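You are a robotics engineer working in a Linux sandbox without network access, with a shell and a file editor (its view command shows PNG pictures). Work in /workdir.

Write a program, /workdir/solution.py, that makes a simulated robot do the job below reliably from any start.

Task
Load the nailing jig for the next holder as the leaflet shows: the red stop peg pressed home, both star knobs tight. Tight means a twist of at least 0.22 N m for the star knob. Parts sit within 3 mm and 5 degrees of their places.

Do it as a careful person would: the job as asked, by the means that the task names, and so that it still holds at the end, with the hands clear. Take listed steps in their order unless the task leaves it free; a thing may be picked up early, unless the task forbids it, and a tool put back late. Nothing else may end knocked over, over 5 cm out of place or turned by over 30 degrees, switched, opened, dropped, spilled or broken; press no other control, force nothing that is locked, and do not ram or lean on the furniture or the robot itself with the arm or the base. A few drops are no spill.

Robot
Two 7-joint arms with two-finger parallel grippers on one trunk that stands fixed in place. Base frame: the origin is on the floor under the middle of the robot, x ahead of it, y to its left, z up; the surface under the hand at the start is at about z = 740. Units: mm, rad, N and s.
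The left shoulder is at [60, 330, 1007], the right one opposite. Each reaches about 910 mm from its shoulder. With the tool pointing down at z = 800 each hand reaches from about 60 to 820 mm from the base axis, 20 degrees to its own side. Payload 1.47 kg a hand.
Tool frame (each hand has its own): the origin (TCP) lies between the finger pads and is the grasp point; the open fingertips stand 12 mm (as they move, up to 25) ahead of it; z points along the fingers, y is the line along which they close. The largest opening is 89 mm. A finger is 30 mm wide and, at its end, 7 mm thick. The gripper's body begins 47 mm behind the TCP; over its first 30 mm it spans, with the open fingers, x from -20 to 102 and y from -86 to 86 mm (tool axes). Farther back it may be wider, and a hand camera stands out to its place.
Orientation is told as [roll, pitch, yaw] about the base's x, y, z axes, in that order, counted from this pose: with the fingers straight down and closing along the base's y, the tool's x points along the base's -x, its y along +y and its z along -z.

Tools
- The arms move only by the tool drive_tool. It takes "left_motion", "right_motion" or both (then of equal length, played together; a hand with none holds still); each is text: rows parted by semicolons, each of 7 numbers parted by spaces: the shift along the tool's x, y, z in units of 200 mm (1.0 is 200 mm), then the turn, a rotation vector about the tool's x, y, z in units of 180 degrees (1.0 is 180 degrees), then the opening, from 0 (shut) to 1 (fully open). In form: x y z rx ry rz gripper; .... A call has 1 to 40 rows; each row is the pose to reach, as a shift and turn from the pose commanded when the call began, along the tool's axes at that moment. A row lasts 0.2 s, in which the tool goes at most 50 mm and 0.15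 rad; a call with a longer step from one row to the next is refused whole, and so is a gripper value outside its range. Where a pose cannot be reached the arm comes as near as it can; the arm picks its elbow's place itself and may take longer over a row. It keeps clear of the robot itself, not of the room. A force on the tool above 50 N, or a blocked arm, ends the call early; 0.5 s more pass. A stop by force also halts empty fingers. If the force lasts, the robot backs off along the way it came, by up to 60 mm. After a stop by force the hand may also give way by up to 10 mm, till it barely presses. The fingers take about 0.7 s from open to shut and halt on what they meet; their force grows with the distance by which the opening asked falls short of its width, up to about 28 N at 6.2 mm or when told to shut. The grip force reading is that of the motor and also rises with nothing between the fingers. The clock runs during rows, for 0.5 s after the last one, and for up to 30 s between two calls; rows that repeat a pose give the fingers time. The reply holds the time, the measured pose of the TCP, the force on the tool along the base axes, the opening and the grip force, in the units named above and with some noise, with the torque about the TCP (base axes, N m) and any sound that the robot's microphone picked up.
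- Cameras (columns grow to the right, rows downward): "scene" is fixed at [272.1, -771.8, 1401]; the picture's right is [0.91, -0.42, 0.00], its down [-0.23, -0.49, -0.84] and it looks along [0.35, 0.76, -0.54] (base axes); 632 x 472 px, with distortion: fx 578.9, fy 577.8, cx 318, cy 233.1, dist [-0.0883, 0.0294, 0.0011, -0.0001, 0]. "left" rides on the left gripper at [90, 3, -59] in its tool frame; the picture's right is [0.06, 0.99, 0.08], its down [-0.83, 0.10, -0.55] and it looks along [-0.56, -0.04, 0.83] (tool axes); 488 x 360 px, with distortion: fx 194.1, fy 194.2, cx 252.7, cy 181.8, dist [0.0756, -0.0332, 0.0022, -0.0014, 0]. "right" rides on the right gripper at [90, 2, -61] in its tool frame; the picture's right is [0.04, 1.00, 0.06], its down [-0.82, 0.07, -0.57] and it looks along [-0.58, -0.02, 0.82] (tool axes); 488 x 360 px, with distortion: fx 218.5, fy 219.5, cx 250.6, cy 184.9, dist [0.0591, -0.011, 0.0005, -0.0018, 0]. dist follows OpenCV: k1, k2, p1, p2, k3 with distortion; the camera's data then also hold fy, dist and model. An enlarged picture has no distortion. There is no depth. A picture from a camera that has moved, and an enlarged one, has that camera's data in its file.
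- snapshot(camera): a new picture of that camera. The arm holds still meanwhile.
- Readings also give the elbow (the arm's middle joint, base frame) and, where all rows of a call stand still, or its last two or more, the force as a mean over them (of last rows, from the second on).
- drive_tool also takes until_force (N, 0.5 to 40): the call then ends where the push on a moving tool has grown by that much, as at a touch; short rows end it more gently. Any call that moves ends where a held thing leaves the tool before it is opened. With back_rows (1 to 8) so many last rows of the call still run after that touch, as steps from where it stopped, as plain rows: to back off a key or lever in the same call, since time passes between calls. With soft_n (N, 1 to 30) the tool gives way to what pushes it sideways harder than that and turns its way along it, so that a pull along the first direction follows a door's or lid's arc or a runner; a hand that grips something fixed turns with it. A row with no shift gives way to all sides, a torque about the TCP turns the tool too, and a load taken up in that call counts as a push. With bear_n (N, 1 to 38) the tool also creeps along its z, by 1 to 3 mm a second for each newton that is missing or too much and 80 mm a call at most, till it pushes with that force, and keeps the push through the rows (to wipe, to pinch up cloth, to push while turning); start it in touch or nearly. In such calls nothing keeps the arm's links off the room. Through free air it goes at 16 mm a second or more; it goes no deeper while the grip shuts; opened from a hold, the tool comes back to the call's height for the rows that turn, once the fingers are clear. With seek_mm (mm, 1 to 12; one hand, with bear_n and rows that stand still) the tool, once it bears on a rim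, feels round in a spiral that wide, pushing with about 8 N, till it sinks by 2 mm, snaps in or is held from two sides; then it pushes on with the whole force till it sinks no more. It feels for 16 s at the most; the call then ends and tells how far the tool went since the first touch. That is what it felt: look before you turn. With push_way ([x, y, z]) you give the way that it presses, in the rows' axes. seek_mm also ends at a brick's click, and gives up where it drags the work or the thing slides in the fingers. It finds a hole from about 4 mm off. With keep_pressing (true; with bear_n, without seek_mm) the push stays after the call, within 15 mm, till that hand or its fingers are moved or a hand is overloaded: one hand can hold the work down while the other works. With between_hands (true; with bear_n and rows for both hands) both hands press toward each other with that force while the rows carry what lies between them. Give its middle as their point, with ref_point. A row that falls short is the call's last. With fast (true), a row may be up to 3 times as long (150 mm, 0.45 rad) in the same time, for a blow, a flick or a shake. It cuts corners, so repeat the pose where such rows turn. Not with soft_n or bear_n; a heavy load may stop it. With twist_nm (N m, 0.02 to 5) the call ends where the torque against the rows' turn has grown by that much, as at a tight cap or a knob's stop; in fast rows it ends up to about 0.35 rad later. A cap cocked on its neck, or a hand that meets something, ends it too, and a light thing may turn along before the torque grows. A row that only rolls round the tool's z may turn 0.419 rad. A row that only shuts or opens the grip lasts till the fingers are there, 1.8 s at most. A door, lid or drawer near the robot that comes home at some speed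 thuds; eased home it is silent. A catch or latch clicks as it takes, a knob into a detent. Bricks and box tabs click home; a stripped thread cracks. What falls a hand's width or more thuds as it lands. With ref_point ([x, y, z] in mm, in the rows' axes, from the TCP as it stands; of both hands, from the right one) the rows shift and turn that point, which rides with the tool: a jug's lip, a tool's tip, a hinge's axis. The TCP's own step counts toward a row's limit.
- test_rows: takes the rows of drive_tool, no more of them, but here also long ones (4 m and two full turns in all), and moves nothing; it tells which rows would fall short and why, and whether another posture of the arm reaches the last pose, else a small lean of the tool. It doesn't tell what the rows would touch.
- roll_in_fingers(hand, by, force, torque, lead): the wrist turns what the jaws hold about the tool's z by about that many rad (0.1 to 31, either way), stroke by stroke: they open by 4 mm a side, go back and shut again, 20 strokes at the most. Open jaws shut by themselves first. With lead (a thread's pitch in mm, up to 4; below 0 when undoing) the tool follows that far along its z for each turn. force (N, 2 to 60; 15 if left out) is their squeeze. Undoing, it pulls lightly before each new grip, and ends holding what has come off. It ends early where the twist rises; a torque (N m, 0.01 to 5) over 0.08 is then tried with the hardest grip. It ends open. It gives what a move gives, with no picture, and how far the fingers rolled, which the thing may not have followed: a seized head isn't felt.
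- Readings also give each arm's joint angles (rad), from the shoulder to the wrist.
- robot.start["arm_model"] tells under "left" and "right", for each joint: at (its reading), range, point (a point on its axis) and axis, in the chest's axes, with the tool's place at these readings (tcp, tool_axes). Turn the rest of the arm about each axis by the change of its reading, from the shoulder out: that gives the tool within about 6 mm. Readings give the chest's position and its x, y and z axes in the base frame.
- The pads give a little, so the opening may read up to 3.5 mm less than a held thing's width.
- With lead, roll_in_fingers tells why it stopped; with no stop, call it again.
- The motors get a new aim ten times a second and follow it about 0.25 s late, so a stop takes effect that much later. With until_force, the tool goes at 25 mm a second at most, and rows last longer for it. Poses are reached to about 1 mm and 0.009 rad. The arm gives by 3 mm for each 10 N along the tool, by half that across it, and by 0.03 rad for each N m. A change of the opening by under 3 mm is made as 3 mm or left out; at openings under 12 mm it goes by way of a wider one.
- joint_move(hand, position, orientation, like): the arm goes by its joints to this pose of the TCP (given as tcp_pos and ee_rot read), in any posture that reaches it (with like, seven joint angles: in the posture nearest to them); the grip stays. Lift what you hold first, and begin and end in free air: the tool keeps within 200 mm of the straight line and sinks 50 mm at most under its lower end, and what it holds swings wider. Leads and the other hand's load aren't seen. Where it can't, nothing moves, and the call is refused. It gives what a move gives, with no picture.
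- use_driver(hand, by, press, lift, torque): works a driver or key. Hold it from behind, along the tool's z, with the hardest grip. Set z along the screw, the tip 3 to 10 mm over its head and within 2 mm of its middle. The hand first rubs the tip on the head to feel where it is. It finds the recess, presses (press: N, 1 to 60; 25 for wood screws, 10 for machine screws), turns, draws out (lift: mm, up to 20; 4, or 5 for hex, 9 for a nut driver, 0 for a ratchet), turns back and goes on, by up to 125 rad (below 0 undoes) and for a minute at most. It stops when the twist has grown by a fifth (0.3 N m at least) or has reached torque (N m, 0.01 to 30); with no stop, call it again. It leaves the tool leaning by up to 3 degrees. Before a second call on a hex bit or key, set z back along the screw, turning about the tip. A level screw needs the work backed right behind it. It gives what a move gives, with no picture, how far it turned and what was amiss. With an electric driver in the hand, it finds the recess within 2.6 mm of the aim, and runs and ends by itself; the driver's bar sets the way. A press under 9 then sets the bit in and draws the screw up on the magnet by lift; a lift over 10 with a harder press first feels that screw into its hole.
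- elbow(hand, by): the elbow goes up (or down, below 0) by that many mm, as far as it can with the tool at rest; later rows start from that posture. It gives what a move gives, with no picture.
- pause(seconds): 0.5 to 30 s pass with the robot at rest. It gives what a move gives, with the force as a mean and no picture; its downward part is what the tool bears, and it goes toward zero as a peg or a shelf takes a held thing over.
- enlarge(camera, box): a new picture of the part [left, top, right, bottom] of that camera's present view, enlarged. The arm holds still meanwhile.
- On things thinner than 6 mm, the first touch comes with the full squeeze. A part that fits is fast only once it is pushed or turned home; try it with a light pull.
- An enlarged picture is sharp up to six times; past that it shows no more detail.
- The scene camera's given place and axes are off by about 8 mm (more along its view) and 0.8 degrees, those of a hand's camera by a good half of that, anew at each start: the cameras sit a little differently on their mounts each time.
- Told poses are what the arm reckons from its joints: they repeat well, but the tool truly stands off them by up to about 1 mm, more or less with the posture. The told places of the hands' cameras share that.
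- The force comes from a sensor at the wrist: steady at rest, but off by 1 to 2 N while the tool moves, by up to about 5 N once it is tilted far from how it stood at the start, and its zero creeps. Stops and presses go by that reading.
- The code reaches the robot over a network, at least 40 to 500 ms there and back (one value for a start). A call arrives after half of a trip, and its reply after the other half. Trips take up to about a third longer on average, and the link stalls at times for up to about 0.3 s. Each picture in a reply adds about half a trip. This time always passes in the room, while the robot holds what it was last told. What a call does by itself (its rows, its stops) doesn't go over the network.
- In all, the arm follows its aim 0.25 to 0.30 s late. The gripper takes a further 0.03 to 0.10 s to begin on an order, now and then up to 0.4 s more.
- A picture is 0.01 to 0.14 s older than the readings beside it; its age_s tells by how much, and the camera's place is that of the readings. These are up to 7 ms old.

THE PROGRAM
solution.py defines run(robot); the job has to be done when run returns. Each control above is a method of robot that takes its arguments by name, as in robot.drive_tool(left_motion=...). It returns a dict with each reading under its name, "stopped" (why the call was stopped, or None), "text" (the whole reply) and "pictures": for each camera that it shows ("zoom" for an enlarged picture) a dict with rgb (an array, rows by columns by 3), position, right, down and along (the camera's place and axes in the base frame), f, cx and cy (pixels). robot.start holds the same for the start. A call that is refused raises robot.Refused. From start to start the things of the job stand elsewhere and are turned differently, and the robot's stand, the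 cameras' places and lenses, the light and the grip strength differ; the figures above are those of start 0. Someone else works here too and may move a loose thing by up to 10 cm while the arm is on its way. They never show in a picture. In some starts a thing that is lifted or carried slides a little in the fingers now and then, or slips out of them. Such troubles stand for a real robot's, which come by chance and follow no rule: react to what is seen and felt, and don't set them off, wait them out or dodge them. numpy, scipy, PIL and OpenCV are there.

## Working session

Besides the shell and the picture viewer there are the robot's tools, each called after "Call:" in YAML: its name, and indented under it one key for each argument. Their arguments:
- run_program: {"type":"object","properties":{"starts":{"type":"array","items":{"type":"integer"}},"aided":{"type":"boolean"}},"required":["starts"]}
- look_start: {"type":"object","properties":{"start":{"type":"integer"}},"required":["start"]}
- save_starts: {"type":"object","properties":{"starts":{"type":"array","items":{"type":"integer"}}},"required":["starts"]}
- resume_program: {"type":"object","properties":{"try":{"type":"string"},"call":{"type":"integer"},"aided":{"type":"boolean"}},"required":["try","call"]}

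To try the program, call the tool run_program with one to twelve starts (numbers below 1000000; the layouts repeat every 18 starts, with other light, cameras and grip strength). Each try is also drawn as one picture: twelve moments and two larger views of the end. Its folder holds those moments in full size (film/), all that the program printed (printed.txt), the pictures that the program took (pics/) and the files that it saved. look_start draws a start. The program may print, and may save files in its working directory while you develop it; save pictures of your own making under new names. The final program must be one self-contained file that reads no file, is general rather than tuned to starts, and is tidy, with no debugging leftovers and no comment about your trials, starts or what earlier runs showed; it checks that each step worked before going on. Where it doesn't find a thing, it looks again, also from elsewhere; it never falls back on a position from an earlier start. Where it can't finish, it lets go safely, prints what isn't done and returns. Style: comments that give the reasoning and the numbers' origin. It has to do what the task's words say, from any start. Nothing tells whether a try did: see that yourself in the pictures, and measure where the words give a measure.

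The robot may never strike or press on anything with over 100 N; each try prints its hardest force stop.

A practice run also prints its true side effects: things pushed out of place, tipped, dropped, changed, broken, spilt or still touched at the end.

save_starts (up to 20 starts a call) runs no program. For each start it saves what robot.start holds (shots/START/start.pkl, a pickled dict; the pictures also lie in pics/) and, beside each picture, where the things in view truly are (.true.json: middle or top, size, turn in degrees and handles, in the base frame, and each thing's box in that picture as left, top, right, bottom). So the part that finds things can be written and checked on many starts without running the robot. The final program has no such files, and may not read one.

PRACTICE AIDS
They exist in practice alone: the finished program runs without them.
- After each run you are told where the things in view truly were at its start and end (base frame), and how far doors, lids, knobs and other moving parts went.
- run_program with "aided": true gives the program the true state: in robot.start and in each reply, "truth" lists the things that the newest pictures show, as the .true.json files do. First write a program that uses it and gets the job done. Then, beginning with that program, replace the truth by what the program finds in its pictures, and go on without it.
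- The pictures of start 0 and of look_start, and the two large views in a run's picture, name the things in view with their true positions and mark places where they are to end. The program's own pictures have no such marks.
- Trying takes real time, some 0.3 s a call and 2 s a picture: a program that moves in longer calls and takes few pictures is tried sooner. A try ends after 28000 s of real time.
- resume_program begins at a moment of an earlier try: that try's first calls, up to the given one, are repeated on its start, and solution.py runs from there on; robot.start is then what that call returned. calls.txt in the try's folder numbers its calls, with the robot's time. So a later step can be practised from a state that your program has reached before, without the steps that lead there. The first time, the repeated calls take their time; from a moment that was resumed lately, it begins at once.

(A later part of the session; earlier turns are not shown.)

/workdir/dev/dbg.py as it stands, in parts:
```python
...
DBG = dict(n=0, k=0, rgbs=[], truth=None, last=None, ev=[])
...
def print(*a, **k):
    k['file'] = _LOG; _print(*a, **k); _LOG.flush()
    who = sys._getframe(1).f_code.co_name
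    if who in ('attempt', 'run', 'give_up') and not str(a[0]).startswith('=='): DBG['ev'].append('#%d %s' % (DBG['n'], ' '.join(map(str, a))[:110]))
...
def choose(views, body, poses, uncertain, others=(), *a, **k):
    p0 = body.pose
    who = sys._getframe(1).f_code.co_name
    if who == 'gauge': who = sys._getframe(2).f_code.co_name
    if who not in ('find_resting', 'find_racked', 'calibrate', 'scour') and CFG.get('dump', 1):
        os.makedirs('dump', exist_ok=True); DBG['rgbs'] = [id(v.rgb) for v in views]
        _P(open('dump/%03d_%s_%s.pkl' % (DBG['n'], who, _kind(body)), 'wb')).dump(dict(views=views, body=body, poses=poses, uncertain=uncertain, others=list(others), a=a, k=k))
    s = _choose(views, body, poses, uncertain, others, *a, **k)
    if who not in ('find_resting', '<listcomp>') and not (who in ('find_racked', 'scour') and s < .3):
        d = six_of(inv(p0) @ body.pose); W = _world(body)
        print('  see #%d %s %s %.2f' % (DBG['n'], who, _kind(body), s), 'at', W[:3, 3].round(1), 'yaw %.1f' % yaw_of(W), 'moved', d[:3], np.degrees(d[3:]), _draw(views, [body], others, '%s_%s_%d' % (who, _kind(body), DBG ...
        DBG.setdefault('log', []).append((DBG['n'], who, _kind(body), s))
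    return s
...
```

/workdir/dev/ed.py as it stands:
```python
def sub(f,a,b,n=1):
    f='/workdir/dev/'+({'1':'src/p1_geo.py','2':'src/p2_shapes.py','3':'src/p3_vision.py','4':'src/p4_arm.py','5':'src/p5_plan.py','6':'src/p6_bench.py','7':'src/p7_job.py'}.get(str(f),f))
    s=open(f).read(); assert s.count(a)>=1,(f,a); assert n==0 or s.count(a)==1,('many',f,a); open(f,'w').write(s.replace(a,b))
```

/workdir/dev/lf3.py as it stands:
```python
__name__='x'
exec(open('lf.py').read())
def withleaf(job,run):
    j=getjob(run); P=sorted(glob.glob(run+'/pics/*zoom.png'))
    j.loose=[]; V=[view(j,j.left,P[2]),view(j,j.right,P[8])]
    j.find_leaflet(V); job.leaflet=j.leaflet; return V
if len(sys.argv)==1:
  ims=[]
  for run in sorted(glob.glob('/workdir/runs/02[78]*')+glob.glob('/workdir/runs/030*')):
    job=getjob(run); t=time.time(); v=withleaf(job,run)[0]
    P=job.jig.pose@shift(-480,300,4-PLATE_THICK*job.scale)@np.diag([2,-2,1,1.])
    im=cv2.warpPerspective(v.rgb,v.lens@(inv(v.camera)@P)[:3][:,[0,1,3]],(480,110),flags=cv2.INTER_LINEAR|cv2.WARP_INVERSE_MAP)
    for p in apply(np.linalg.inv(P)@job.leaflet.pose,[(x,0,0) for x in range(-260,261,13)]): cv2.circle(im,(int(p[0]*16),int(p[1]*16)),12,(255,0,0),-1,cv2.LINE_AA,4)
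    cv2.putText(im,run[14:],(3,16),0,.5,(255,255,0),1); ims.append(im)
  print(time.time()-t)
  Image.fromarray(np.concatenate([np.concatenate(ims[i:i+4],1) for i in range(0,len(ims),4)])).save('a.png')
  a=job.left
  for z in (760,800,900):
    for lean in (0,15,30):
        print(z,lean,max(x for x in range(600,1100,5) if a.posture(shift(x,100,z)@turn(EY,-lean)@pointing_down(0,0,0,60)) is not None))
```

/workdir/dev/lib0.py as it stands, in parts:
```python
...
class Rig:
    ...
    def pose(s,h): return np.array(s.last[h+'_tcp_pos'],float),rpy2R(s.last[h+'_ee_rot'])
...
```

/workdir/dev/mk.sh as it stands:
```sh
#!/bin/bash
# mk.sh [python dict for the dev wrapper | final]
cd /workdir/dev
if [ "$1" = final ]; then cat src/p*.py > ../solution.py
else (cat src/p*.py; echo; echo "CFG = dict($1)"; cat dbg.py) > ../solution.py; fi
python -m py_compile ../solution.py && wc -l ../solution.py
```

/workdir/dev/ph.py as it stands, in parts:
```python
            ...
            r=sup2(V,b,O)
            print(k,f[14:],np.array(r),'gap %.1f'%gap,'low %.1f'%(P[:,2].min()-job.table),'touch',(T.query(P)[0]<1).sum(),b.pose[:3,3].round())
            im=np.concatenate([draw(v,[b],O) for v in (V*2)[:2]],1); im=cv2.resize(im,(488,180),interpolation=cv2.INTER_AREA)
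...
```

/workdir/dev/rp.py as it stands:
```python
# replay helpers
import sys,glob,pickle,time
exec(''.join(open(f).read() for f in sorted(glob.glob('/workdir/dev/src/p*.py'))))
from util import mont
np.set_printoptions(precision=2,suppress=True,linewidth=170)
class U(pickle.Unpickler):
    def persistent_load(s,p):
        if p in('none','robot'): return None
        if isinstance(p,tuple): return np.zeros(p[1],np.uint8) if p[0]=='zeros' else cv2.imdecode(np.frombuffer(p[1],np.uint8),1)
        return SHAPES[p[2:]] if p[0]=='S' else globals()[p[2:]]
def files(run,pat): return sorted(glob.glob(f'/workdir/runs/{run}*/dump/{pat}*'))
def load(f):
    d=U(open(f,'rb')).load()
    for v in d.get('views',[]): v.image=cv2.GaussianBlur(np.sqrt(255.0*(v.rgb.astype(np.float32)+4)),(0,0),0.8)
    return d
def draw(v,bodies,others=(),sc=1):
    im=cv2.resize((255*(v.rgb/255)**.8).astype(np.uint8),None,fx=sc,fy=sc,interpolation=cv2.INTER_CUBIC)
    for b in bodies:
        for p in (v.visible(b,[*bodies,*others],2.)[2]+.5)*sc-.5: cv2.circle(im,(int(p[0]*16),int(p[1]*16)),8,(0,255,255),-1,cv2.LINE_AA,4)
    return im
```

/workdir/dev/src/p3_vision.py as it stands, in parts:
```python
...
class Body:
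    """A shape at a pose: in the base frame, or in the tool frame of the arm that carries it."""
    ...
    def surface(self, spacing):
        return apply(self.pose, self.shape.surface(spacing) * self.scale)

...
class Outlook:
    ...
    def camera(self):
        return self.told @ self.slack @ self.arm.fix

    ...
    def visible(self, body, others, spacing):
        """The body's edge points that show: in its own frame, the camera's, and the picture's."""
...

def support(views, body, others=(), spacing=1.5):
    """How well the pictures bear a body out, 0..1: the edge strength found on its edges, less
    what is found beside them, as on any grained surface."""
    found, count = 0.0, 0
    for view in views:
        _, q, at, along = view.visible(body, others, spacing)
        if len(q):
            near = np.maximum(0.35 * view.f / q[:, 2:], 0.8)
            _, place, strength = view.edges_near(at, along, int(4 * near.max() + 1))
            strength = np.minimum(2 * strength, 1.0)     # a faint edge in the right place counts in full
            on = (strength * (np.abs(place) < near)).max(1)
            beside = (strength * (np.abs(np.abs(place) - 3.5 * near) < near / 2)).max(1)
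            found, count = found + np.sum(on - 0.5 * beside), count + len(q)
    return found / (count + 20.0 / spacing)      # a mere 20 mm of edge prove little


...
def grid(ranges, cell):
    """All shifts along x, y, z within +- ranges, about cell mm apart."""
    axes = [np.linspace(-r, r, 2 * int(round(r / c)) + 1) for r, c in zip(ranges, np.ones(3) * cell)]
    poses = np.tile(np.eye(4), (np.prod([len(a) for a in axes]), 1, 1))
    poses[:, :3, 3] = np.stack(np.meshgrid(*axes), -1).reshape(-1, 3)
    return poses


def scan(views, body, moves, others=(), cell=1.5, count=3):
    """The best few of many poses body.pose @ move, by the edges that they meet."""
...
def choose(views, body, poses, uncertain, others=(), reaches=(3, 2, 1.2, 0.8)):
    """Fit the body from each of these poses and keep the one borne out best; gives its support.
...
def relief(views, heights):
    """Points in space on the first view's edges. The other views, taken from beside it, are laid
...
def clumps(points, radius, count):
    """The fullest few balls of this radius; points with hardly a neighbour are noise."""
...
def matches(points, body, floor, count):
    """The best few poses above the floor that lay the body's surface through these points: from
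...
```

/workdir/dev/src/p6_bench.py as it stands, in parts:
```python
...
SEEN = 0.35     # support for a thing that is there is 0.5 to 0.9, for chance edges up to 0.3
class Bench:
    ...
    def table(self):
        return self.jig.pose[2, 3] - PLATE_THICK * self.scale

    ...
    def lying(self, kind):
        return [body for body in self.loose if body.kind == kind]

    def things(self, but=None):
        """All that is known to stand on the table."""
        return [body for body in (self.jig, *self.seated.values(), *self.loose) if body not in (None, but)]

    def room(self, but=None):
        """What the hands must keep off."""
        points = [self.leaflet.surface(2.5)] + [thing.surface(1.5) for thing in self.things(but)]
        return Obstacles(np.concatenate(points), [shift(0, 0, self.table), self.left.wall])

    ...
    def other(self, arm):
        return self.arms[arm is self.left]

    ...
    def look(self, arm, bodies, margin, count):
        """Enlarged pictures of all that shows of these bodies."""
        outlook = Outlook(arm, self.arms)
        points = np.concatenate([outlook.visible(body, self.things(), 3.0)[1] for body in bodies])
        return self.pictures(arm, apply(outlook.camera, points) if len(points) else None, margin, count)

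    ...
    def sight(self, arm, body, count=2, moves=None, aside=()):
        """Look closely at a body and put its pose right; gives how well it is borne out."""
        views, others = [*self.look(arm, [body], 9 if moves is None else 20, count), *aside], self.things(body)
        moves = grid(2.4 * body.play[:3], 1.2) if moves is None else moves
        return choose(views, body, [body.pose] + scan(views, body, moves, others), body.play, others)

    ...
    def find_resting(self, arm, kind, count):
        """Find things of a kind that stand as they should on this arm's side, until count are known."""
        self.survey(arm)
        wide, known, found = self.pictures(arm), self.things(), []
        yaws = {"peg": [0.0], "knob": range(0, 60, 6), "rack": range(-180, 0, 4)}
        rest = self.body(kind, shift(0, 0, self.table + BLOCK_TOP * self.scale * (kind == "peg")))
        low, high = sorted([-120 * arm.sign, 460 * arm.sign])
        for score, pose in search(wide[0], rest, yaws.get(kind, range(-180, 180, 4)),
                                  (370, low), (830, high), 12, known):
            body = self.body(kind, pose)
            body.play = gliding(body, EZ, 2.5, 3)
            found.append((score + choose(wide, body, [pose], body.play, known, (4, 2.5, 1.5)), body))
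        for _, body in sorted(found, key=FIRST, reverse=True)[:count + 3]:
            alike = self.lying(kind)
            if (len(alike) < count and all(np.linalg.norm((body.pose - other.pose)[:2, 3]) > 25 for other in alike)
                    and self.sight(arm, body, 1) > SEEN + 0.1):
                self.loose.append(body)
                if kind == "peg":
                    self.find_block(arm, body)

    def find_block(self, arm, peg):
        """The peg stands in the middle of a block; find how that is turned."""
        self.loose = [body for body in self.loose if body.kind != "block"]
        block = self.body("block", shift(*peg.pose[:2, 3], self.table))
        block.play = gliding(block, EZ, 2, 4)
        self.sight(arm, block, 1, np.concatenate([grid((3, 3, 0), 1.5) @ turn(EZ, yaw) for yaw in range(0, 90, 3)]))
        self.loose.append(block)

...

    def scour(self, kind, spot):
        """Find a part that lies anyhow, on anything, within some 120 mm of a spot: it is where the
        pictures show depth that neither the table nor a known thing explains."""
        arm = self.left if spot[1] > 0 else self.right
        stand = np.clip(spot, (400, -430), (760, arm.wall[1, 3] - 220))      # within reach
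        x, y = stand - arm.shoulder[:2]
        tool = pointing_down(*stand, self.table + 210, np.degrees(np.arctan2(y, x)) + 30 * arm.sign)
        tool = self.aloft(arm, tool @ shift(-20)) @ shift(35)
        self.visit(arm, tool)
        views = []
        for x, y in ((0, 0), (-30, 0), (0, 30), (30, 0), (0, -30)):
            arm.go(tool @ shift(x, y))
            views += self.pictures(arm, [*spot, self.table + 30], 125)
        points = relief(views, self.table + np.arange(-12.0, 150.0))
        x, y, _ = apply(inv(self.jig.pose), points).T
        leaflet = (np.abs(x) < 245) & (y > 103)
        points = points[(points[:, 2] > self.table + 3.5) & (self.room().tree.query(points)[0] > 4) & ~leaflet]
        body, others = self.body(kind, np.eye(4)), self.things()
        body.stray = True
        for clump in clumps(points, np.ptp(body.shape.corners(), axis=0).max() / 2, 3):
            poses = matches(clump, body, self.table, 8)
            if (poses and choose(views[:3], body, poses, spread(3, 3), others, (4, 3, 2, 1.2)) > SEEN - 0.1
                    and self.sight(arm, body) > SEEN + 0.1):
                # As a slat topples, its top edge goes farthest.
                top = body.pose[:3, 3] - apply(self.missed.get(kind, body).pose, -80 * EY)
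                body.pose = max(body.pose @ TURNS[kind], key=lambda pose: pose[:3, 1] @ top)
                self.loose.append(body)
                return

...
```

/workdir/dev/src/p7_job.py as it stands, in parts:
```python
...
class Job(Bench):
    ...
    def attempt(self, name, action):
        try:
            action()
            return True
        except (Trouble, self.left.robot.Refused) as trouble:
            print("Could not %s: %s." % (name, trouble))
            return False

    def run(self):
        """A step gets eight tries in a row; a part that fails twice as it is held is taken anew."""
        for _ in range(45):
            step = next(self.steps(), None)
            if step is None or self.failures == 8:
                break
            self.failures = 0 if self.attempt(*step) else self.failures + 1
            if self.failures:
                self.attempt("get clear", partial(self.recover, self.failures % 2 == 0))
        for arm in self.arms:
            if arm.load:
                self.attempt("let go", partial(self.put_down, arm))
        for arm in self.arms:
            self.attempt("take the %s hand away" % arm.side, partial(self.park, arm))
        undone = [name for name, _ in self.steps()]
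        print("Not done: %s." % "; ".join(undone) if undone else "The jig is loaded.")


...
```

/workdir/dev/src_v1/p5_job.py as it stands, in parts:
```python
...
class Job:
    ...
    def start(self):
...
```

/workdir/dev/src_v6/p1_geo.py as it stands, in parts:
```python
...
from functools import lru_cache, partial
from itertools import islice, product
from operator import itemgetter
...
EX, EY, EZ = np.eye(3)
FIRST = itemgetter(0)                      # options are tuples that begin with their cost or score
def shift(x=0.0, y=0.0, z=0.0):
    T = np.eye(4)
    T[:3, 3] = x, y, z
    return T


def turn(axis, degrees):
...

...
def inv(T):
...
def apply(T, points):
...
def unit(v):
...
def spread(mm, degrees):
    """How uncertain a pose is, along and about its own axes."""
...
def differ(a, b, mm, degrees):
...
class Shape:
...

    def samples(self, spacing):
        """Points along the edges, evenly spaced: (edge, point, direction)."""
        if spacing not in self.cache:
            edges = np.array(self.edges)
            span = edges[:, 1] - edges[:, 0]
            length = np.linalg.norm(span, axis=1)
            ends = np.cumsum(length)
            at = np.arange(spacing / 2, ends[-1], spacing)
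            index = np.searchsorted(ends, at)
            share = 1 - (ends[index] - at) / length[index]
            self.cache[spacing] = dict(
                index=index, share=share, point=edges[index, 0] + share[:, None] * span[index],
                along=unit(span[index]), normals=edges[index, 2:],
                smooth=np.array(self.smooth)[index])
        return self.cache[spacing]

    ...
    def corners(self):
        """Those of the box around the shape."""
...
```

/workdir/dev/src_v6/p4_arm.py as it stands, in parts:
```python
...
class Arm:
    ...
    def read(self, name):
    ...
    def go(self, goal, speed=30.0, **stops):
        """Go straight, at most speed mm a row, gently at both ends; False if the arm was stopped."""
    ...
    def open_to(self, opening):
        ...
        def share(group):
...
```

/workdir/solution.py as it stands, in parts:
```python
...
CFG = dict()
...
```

```bash
cd /workdir/runs; for d in 02[678]* 030*; do echo "$d $(cut -c1-420 $d/printed.txt | sed 's/Could not //g; s/The jig is loaded/OK/')"; done
```

```text
026_start20 steps 0 calls 11 cpu 3 | #3 find the jig: a pose is out of the left arm's reach. | #4 find the jig: a pose is out of the left arm's reach. | #5 find the jig: a pose is out of the left arm's reach. | #6 find the jig: a pose is out of the left arm's reach. | #7 find the jig: a pose is out of the left arm's reach. | #8 find the jig: a pose is out of the left ar
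026_start21 steps 14 calls 391 cpu 137 | #391 OK.
026_start22 steps 0 calls 11 cpu 3 | #3 find the jig: a pose is out of the left arm's reach. | #4 find the jig: a pose is out of the left arm's reach. | #5 find the jig: a pose is out of the left arm's reach. | #6 find the jig: a pose is out of the left arm's reach. | #7 find the jig: a pose is out of the left arm's reach. | #8 find the jig: a pose is out of the left ar
026_start24 steps 14 calls 413 cpu 81 | #50 seat the core: it is no longer where it was. | #413 OK.
026_start25 steps 14 calls 428 cpu 93 | #343 SLIP at [ 498. -101.  802.] | #343 seat the right knob: it has slipped out of the fingers. | #428 OK.
026_start26 steps 14 calls 385 cpu 75 | #385 OK.
026_start27 steps 0 calls 11 cpu 3 | #3 find the jig: a pose is out of the left arm's reach. | #4 find the jig: a pose is out of the left arm's reach. | #5 find the jig: a pose is out of the left arm's reach. | #6 find the jig: a pose is out of the left arm's reach. | #7 find the jig: a pose is out of the left arm's reach. | #8 find the jig: a pose is out of the left ar
026_start28 steps 14 calls 397 cpu 76 | #397 OK.
026_start29 steps 0 calls 11 cpu 3 | #3 find the jig: a pose is out of the left arm's reach. | #4 find the jig: a pose is out of the left arm's reach. | #5 find the jig: a pose is out of the left arm's reach. | #6 find the jig: a pose is out of the left arm's reach. | #7 find the jig: a pose is out of the left arm's reach. | #8 find the jig: a pose is out of the left ar
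026_start30 steps 14 calls 390 cpu 75 | #390 OK.
026_start31 steps 0 calls 11 cpu 3 | #3 find the jig: a pose is out of the left arm's reach. | #4 find the jig: a pose is out of the left arm's reach. | #5 find the jig: a pose is out of the left arm's reach. | #6 find the jig: a pose is out of the left arm's reach. | #7 find the jig: a pose is out of the left arm's reach. | #8 find the jig: a pose is out of the left ar
026_start37 steps 0 calls 11 cpu 3 | #3 find the jig: a pose is out of the left arm's reach. | #4 find the jig: a pose is out of the left arm's reach. | #5 find the jig: a pose is out of the left arm's reach. | #6 find the jig: a pose is out of the left arm's reach. | #7 find the jig: a pose is out of the left arm's reach. | #8 find the jig: a pose is out of the left ar
027_start18 steps 14 calls 419 cpu 87 | #301 seat the left knob: it is no longer where it was. | #419 OK.
027_start20 steps 14 calls 392 cpu 145 | #392 OK.
027_start22 steps 14 calls 406 cpu 148 | #406 OK.
027_start23 steps 14 calls 393 cpu 91 | #393 OK.
027_start27 steps 14 calls 450 cpu 87 | #209 SLIP at [512.  14. 977.] | #209 seat the stop peg: it has slipped out of the fingers. | #450 OK.
027_start29 steps 14 calls 523 cpu 146 | #166 seat the face slat: the other hand does not see it. | #174 seat the face slat: the other hand does not see it. | #249 seat the face slat: it is no longer where it was. | #377 seat the nail guide: it is no longer where it was. | #523 OK.
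027_start31 steps 14 calls 448 cpu 153 | #207 seat the face slat: it has slid too far to be seated in the way that was meant. | #213 seat the face slat: as it was held it could not be seated. | #448 OK.
027_start32 steps 14 calls 458 cpu 104 | #301 seat the left knob: it is no longer where it was. | #357 seat the right knob: the fingers met something. | #371 seat the right knob: the fingers met something. | #385 seat the right knob: the fingers met something. | #458 OK.
027_start33 steps 14 calls 413 cpu 109 | #298 seat the left knob: it is no longer where it was. | #413 OK.
027_start34 steps 14 calls 398 cpu 92 | #398 OK.
027_start35 steps 14 calls 442 cpu 94 | #191 seat the face slat: it has slid too far to be seated in the way that was meant. | #197 seat the face slat: as it was held it could not be seated. | #442 OK.
027_start37 steps 14 calls 437 cpu 88 | #53 seat the core: it is no longer where it was. | #437 OK.
028_start36 steps 14 calls 545 cpu 109 | #54 SLIP at [ 560. -251.  942.] | #54 seat the core: it has slipped out of the fingers. | #162 SLIP at [618. 274. 849.] | #162 seat the near side slat: it has slipped out of the fingers. | #263 seat the face slat: it has slid too far to be seated in the way that was meant. | #269 seat the face slat: as it was held it could not be seated. | #297 SLIP
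028_start38 steps 14 calls 421 cpu 141 | #421 OK.
028_start39 steps 14 calls 392 cpu 145 | #392 OK.
028_start40 steps 14 calls 402 cpu 139 | #402 OK.
028_start41 steps 14 calls 386 cpu 84 | #386 OK.
028_start42 steps 14 calls 402 cpu 83 | #287 seat the left knob: it is no longer where it was. | #402 OK.
028_start43 steps 14 calls 401 cpu 85 | #165 seat the face slat: it has slid too far for the grip that the other hand meant to take. | #401 OK.
028_start44 steps 14 calls 384 cpu 75 | #384 OK.
028_start45 steps 14 calls 389 cpu 73 | #389 OK.
028_start46 steps 14 calls 407 cpu 83 | #292 seat the left knob: it is no longer where it was. | #407 OK.
028_start47 steps 14 calls 391 cpu 82 | #391 OK.
028_start48 steps 14 calls 429 cpu 104 | #150 seat the face slat: it is no longer where it was. | #429 OK.
030_start49 steps 14 calls 409 cpu 133 | #409 OK.
030_start50 steps 3 calls 1828 cpu 488 | #91 SLIP at [706.  91. 955.] | #91 seat the far side slat: it has slipped out of the fingers. | #124 seat the far side slat: it is no longer where it was. | #273 seat the far side slat: no hand can get at it as it lies. | #339 seat the far side slat: it has slid too far for the grip that the other hand meant to take. | #372 seat the far si
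030_start51 steps 14 calls 1151 cpu 279 | #170 seat the far side slat: it is no longer where it was. | #264 seat the far side slat: no hand can get at it as it lies. | #374 seat the far side slat: no hand can get at it as it lies. | #478 seat the far side slat: no hand can get at it as it lies. | #518 seat the far side slat: no hand can get at it as it lies. | #735 seat
030_start52 steps 14 calls 409 cpu 90 | #265 seat the nail guide: it is no longer where it was. | #409 OK.
030_start53 steps 14 calls 407 cpu 74 | #264 seat the nail guide: it is no longer where it was. | #407 OK.
030_start54 steps 14 calls 402 cpu 76 | #49 seat the core: it is no longer where it was. | #402 OK.
030_start55 steps 14 calls 499 cpu 93 | #189 seat the face slat: it has slid too far to be seated in the way that was meant. | #195 seat the face slat: as it was held it could not be seated. | #224 SLIP at [ 574. -212.  914.] | #224 seat the face slat: it has slipped out of the fingers. | #344 SLIP at [ 708. -214.  903.] | #344 seat the nail guide: it has slipped out of the fingers. | #499
030_start56 steps 14 calls 392 cpu 139 | #392 OK.
030_start57 steps 14 calls 390 cpu 139 | #390 OK.
030_start58 steps 14 calls 403 cpu 139 | #403 OK.
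030_start59 steps 14 calls 382 cpu 86 | #382 OK.
030_start60 steps 14 calls 393 cpu 79 | #393 OK.
```

```bash
cd /workdir/dev; python - <<'E'
from ed import sub
sub(1,'''    def samples(self, spacing):
        """Points along the edges, evenly spaced: (edge, point, direction)."""''','''    def crosswise(self):
        """The same shape without the edges that run along x."""
        shape = Shape()
        kept = [abs(unit(edge[1] - edge[0])[0]) < 0.9 for edge in self.edges]
        shape.edges, shape.smooth = list(compress(self.edges, kept)), list(compress(self.smooth, kept))
        shape.faces = self.faces
        return shape

    def samples(self, spacing):
        """Points along the edges, evenly spaced, each with its edge's direction and faces."""''')
sub(1,'''            self.cache[spacing] = dict(
                index=index, share=share, point=edges[index, 0] + share[:, None] * span[index],
                along=unit(span[index]), normals=edges[index, 2:],
                smooth=np.array(self.smooth)[index])''','''            self.cache[spacing] = dict(
                point=edges[index, 0] + share[:, None] * span[index], along=unit(span[index]),
                normals=edges[index, 2:], smooth=np.array(self.smooth)[index])''')
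sub(1,'from itertools import islice, product','from itertools import compress, islice, product')
sub(6,'''        x, y, _ = apply(inv(self.jig.pose), points).T
        leaflet = (np.abs(x) < 245) & (y > 103)
''','''        x, y, _ = apply(inv(self.leaflet.pose), points).T
        leaflet = (np.abs(x) < 280) & (y > -3)
''')
sub(6,'''                    and self.sight(arm, body) > SEEN + 0.1):
                # As a slat''','''                    and self.is_there(arm, body)):
                # As a slat''')
sub(6,'''    def scour(self, kind, spot):''','''    def is_there(self, arm, body):
        """Look closely at a body that may lie anyhow. The long edges of a slat can be laid on those
        of many a thing, so its ends have to show too; and it can't reach into the table."""
        views, others = self.look(arm, [body], 9, 2), self.things()
        score = choose(views, body, [body.pose, *scan(views, body, grid((6, 6, 6), 1.2), others)], body.play, others)
        ends = Body(body.shape.crosswise(), body.pose, body.scale)
        return (score > SEEN + 0.1 and support(views, ends, others) > SEEN - 0.03
                and body.surface(3.0)[:, 2].min() > self.table - 4)

    def scour(self, kind, spot):''')
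sub(6,'''        for _, body in sorted(found, key=FIRST, reverse=True)[:count + 3]:
            alike = self.lying(kind)
            if (len(alike) < count and all(np.linalg.norm((body.pose - other.pose)[:2, 3]) > 25 for other in alike)
                    and self.sight(arm, body, 1) > SEEN + 0.1):
''','''        found = [(self.sight(arm, body, 1), body) for _, body in sorted(found, key=FIRST)[-count - 2:]]
        least = SEEN - 0.05 if kind == "rack" else SEEN + 0.08       # slats hide a third of the rack
        for score, body in sorted(found, key=FIRST, reverse=True):
            alike = self.lying(kind)
            if score > least and len(alike) < count and all(differ(body.pose, b.pose, 20, 360) for b in alike):
''')
sub(6,'''        self.sight(arm, block, 1, np.concatenate([grid((3, 3, 0), 1.5) @ turn(EZ, yaw) for yaw in range(0, 90, 3)]))
''','''        choose(self.look(arm, [block], 15, 1), block, [block.pose @ turn(EZ, yaw) for yaw in range(0, 90, 8)],
               block.play, self.things())
''')
E
grep -n '"index"\|"share"' src/*.py
cat > t_block.py <<'E'
exec(open('rp.py').read())
for f in sorted(glob.glob('/workdir/runs/0[23][08]*/dump/*sight_block*')):
    d=load(f); b=d['body']
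    s=choose(d['views'],b,[b.pose@turn(EZ,y) for y in range(0,90,8)],b.play,d['others']); print('%.2f'%s,end=' ')
E
python t_block.py
cat > t_scour.py <<'E'
__name__='x'
exec(open('lf3.py').read())
run=glob.glob('/workdir/runs/'+sys.argv[1]+'*')[0]
for f in sorted(glob.glob(run+'/dump/*relief*'),key=lambda f:int(f.split('/')[-1].split('_')[0]))[:int(sys.argv[2])]:
    d=load(f); self=d['job']; withleaf(self,run); views=d['views']
    self.loose=[b for b in self.loose if not b.stray]
    points = relief(views, d['heights'])
    x, y, _ = apply(inv(self.leaflet.pose), points).T
    leaflet = (np.abs(x) < 280) & (y > -3)
    points = points[(points[:, 2] > self.table + 3.5) & (self.room().tree.query(points)[0] > 4) & ~leaflet]
    body, others = self.body(d['kind'], np.eye(4)), self.things()
    print(f[-22:],views[0].camera[:3,3],len(points))
    for clump in clumps(points, np.ptp(body.shape.corners(), axis=0).max() / 2, 3):
        poses = matches(clump, body, self.table, 8)
        if poses:
            s=choose(views[:3], body, poses, spread(3, 3), others, (4, 3, 2, 1.2))
            print('   ',len(clump),clump.mean(0),'%.2f'%s,'%.2f'%support(views[:3],Body(body.shape.crosswise(), body.pose, body.scale),others),body.pose[:3,3],body.pose[2,:3])
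E
python t_scour.py 030_start50 6
```

```text
0.72 0.85 0.68 0.78 0.81 0.73 0.73 0.72 0.79 0.79 0.84 0.71 0.76 0.77 0.85 0.85 0.82 0.72 0.72 0.78 0.63 0.80 0.79 0.69 mp/104_relief_side.pkl [ 587.73   72.38 1024.85] 430
    321 [790.65  88.82 755.2 ] 0.54 0.41 [805.38  98.51 751.71] [-0.   -0.01  1.  ]
    52 [652.63  62.07 799.55] 0.12 0.14 [657.91  68.09 802.14] [-0.67  0.02 -0.74]
mp/138_relief_side.pkl [ 596.69   92.27 1024.15] 477
    407 [792.53  97.43 754.6 ] 0.62 0.46 [806.22  98.7  750.67] [-0.01  0.    1.  ]
mp/149_relief_side.pkl [ 582.9    65.39 1024.75] 299
    243 [785.4   97.5  754.76] 0.68 0.49 [806.82  99.01 751.79] [-0.    0.07  1.  ]
mp/160_relief_side.pkl [ 627.76  179.08 1025.48] 325
    136 [678.18 312.07 767.43] 0.54 0.34 [652.95 320.38 761.15] [0.03 0.11 0.99]
    133 [800.16 146.92 753.85] 0.09 0.05 [797.36 110.26 749.52] [ 0.01 -0.03 -1.  ]
mp/184_relief_side.pkl [ 493.     58.14 1024.35] 410
    164 [677.63  25.14 803.2 ] 0.24 0.25 [674.62  33.86 791.46] [ 0.1  -0.99 -0.08]
    132 [513.59 139.84 768.72] 0.15 0.08 [544.98 131.54 767.54] [-0.11  0.17  0.98]
mp/198_relief_side.pkl [ 583.79  -74.98 1035.19] 272
    223 [801.66  54.74 755.88] 0.50 0.07 [808.98  92.52 751.27] [-0.    0.04  1.  ]
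```

```bash
cd /workdir/dev; python - <<'E'
s=open('ph.py').read()
s=s.replace("print(k,f[14:],np.array(r),","e=Body(b.shape.crosswise(),b.pose,b.scale); n=[sum(len(v.visible(x,o,1.5)[0]) for v in V) for x in (b,e) for o in (O,())]\n            if r[2]>.27: print(k,f[14:],np.array(r)[[0,2]],'vis %.2f'%(n[0]/n[1]),'ends',n[2],")
open('ph.py','w').write(s)
E
python ph.py | cut -c1-150 | awk '{$2="";print}' | sort -t's' -k2 | head -90
```

```text
84  [0.63 0.31] vis 0.36 ends 49 gap 0.1 low 17.3 touch 523 [721. -30. 785.]
32  [0.81 0.65] vis 0.46 ends 129 gap -0.0 low -0.0 touch 323 [677. 337. 746.]
39  [0.8 0.64] vis 0.46 ends 129 gap -0.1 low -0.1 touch 234 [677. 337. 747.]
33  [0.78 0.6 ] vis 0.46 ends 129 gap -0.1 low -0.1 touch 286 [677. 337. 746.]
35  [0.77 0.57] vis 0.46 ends 129 gap -0.5 low -0.5 touch 370 [677. 337. 745.]
34  [0.81 0.66] vis 0.46 ends 129 gap 0.1 low 0.2 touch 158 [677. 337. 747.]
62  [0.6 0.4] vis 0.51 ends 26 gap -6.6 low -6.6 touch 1081 [571. 313. 782.]
18  [0.8 0.41] vis 0.63 ends 85 gap 0.2 low 2.0 touch 118 [538. 293. 774.]
53  [0.83 0.5 ] vis 0.63 ends 89 gap 0.1 low 5.3 touch 86 [616. 276. 771.]
8  [0.73 0.56] vis 0.63 ends 89 gap 0.2 low 4.4 touch 80 [685. 238. 780.]
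7  [0.73 0.64] vis 0.63 ends 90 gap 0.2 low 5.8 touch 96 [646. 222. 780.]
56  [0.7 0.64] vis 0.65 ends 130 gap 0.2 low 5.2 touch 114 [559. 233. 779.]
92  [0.53 0.29] vis 0.69 ends 142 gap 0.1 low 1.8 touch 492 [627. -18. 782.]
40  [0.78 0.61] vis 0.71 ends 206 gap -0.1 low -0.1 touch 68 [665. 378. 746.]
65  [0.71 0.35] vis 0.74 ends 121 gap 0.1 low 4.0 touch 118 [569. 300. 779.]
41  [0.79 0.62] vis 0.74 ends 167 gap -0.2 low -0.2 touch 65 [665. 379. 746.]
42  [0.76 0.54] vis 0.75 ends 167 gap -0.5 low -0.5 touch 64 [665. 379. 746.]
48  [0.65 0.58] vis 0.77 ends 221 gap 0.1 low 2.6 touch 124 [557. 260. 785.]
38  [0.82 0.52] vis 0.82 ends 153 gap 0.1 low 20.5 touch 375 [567. 224. 770.]
44  [0.77 0.62] vis 0.82 ends 169 gap -0.6 low -0.6 touch 36 [654. 407. 745.]
43  [0.76 0.53] vis 0.83 ends 169 gap 0.3 low 0.5 touch 34 [654. 407. 746.]
82  [0.63 0.36] vis 0.90 ends 196 gap -4.5 low -4.5 touch 57 [756. 35. 767.]
31  [0.87 0.64] vis 0.91 ends 159 gap -0.7 low -0.7 touch 118 [675. 337. 756.]
3  [0.77 0.4 ] vis 0.94 ends 161 gap -3.9 low -3.9 touch 179 [670. 332. 754.]
57  [0.7 0.7] vis 0.96 ends 211 gap 0.1 low 0.1 touch 13 [528. -25. 753.]
11  [0.48 0.46] vis 0.96 ends 293 gap 0.3 low 8.7 touch 85 [498. 58. 767.]
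36  [0.82 0.51] vis 1.00 ends 129 gap 0.4 low 23.4 touch 1619 [557. 294. 771.]
14  [0.81 0.79] vis 1.00 ends 129 gap 0.7 low 0.7 touch 0 [ 467. -167. 746.]
19  [0.64 0.45] vis 1.00 ends 129 gap 1.6 low 25.1 touch 0 [557. 293. 773.]
13  [0.86 0.83] vis 1.00 ends 130 gap 1.0 low 1.0 touch 0 [506. -51. 745.]
21  [0.82 0.51] vis 1.00 ends 132 gap 0.7 low 23.9 touch 305 [557. 294. 772.]
45  [0.83 0.79] vis 1.00 ends 132 gap 3.6 low 3.6 touch 0 [490. -94. 748.]
37  [0.81 0.46] vis 1.00 ends 136 gap 0.7 low 23.9 touch 373 [557. 294. 772.]
22  [0.81 0.5 ] vis 1.00 ends 138 gap 0.7 low 23.9 touch 241 [557. 294. 772.]
20  [0.79 0.44] vis 1.00 ends 141 gap 0.8 low 24.0 touch 138 [557. 294. 772.]
23  [0.79 0.46] vis 1.00 ends 141 gap 0.9 low 24.1 touch 66 [557. 294. 772.]
24  [0.79 0.43] vis 1.00 ends 142 gap 0.9 low 24.1 touch 68 [557. 294. 772.]
64  [0.84 0.66] vis 1.00 ends 162 gap -1.6 low -1.6 touch 0 [ 491. -301. 775.]
4  [0.85 0.69] vis 1.00 ends 163 gap 0.1 low 0.1 touch 105 [668. 332. 758.]
26  [0.83 0.63] vis 1.00 ends 164 gap -0.5 low -0.5 touch 119 [667. 332. 759.]
6  [0.82 0.58] vis 1.00 ends 164 gap -0.7 low -0.7 touch 119 [668. 332. 758.]
27  [0.84 0.65] vis 1.00 ends 164 gap 0.1 low 0.6 touch 87 [667. 331. 759.]
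5  [0.83 0.68] vis 1.00 ends 164 gap 0.1 low 0.9 touch 138 [667. 332. 759.]
28  [0.84 0.64] vis 1.00 ends 164 gap 0.2 low 0.2 touch 119 [667. 331. 759.]
25  [0.76 0.7 ] vis 1.00 ends 194 gap 0.1 low 0.3 touch 90 [668. 332. 758.]
2  [0.85 0.69] vis 1.00 ends 195 gap 0.1 low 0.4 touch 97 [668. 332. 759.]
29  [0.84 0.68] vis 1.00 ends 199 gap 0.1 low 0.6 touch 127 [666. 331. 759.]
30  [0.84 0.67] vis 1.00 ends 200 gap 0.2 low 0.7 touch 97 [667. 331. 759.]
96  [0.74 0.45] vis 1.00 ends 215 gap -0.4 low -0.4 touch 0 [ 491. -300. 742.]
97  [0.59 0.49] vis 1.00 ends 240 gap -0.0 low -0.0 touch 0 [ 547. -244. 743.]
58  [0.77 0.76] vis 1.00 ends 241 gap 0.3 low 0.3 touch 0 [ 548. -261. 753.]
46  [0.71 0.72] vis 1.00 ends 241 gap 1.1 low 1.1 touch 0 [ 458. -251. 753.]
77  [0.51 0.29] vis 1.00 ends 262 gap -10.0 low -10.0 touch 0 [ 520. -457. 780.]
98  [0.71 0.8 ] vis 1.00 ends 282 gap -0.6 low -0.6 touch 0 [ 707. -210. 739.]
55  [0.63 0.5 ] vis 1.00 ends 305 gap 0.3 low 0.3 touch 0 [ 493. -306. 743.]
50  [0.74 0.53] vis 1.00 ends 311 gap -1.9 low -1.9 touch 0 [ 490. -299. 745.]
54  [0.62 0.44] vis 1.00 ends 316 gap 0.3 low 0.3 touch 0 [ 490. -300. 743.]
49  [0.68 0.54] vis 1.00 ends 323 gap 0.0 low 0.0 touch 0 [ 490. -304. 748.]
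12  [0.75 0.78] vis 1.00 ends 355 gap -0.1 low -0.1 touch 0 [ 671. -344. 745.]
52  [0.73 0.85] vis 1.00 ends 378 gap 1.4 low 1.4 touch 0 [ 569. -261. 739.]
15  [0.69 0.73] vis 1.00 ends 398 gap -0.0 low -0.0 touch 0 [ 576. -201. 742.]
1  [0.81 0.8 ] vis 1.00 ends 406 gap 0.1 low 0.1 touch 0 [ 550. -206. 742.]
51  [0.66 0.67] vis 1.00 ends 418 gap 0.0 low 0.0 touch 0 [ 572. -244. 742.]
17  [0.75 0.73] vis 1.00 ends 483 gap -0.5 low -0.5 touch 0 [ 506. -231. 744.]
```

```bash
cd /workdir/dev; grep -n "support(" src/*.py dbg.py | grep -v "def "; python - <<'E'
from ed import sub
sub(3,'''def support(views, body, others=(), spacing=1.5):
    """How well the pictures bear a body out, 0..1: the edge strength found on its edges, less
    what is found beside them, as on any grained surface."""
    found, count = 0.0, 0
''','''def support(views, body, others=(), doubt=20.0):
    """How well the pictures bear a body out, 0..1: the edge strength found on its edges, less
    what is found beside them, as on any grained surface. A short piece of edge proves little, so
    doubt mm more count as not found."""
    found, count, spacing = 0.0, 0, 1.5
''')
sub(3,'''    return found / (count + 20.0 / spacing)      # a mere 20 mm of edge prove little''','''    return found / (count + doubt / spacing)''')
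sub(6,'support(views, ends, others) > SEEN - 0.03','support(views, ends, others, 60) > SEEN - 0.07')
sub('dbg.py',"if who not in ('find_resting', 'find_racked', 'calibrate', 'scour') and","if who not in ('find_resting', 'find_racked', 'calibrate', 'scour', 'find_block') and")
E
cat > x_drop2.py <<'E'
_measure = Job.measure; _done = set()
def _dmeasure(self, arm):
    key = DBG['step']
    rng = np.random.default_rng(int(abs(DBG['robot'].start['left_tcp_pos'][0]) * 10))
    steps = CFG.get('drop') or rng.choice([1, 2, 3, 4, 5, 7, 8, 10], CFG.get('N', 3), replace=False)
    if key not in _done and key in steps:
        _done.add(key)
        if CFG.get('side'):
            rng = np.random.default_rng([key, int(abs(DBG['robot'].start['left_tcp_pos'][0]) * 10)])
            arm.go(shift(rng.uniform(-40, 0), rng.uniform(0, 50) * arm.sign, 0) @ arm.aim)
        load, arm.load = arm.load, None
        arm.open_to(arm.opening + 4); arm.load = load
        DBG['ev'].append('DROP %s' % load.kind)
        arm.open_to(0)
    return _measure(self, arm)
Job.measure = _dmeasure
E
./mk.sh "extra=open('/workdir/dev/x_drop2.py').read(), side=1, N=3"
```

```text
src/p3_vision.py:277:        results.append((support(views, body, others), body.pose, [view.slack for view in views]))
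src/p6_bench.py:140:        if support(views[:3], jig) < 0.5:
src/p6_bench.py:179:        if support(aside, seen, hiding) > SEEN:
src/p6_bench.py:260:        return (score > SEEN + 0.1 and support(views, ends, others) > SEEN - 0.03
dbg.py:72:            print('  fit #%d %s %s %.2f' % (DBG['n'], who, _kind(b), support(views[:3], b, [*free, *others])), 'at', W[:3, 3].round(1), 'yaw %.2f s %.4f' % (yaw_of(W), b.scale), 'moved', d[:3], np.degrees(d[3:]))
2124 ../solution.py
```

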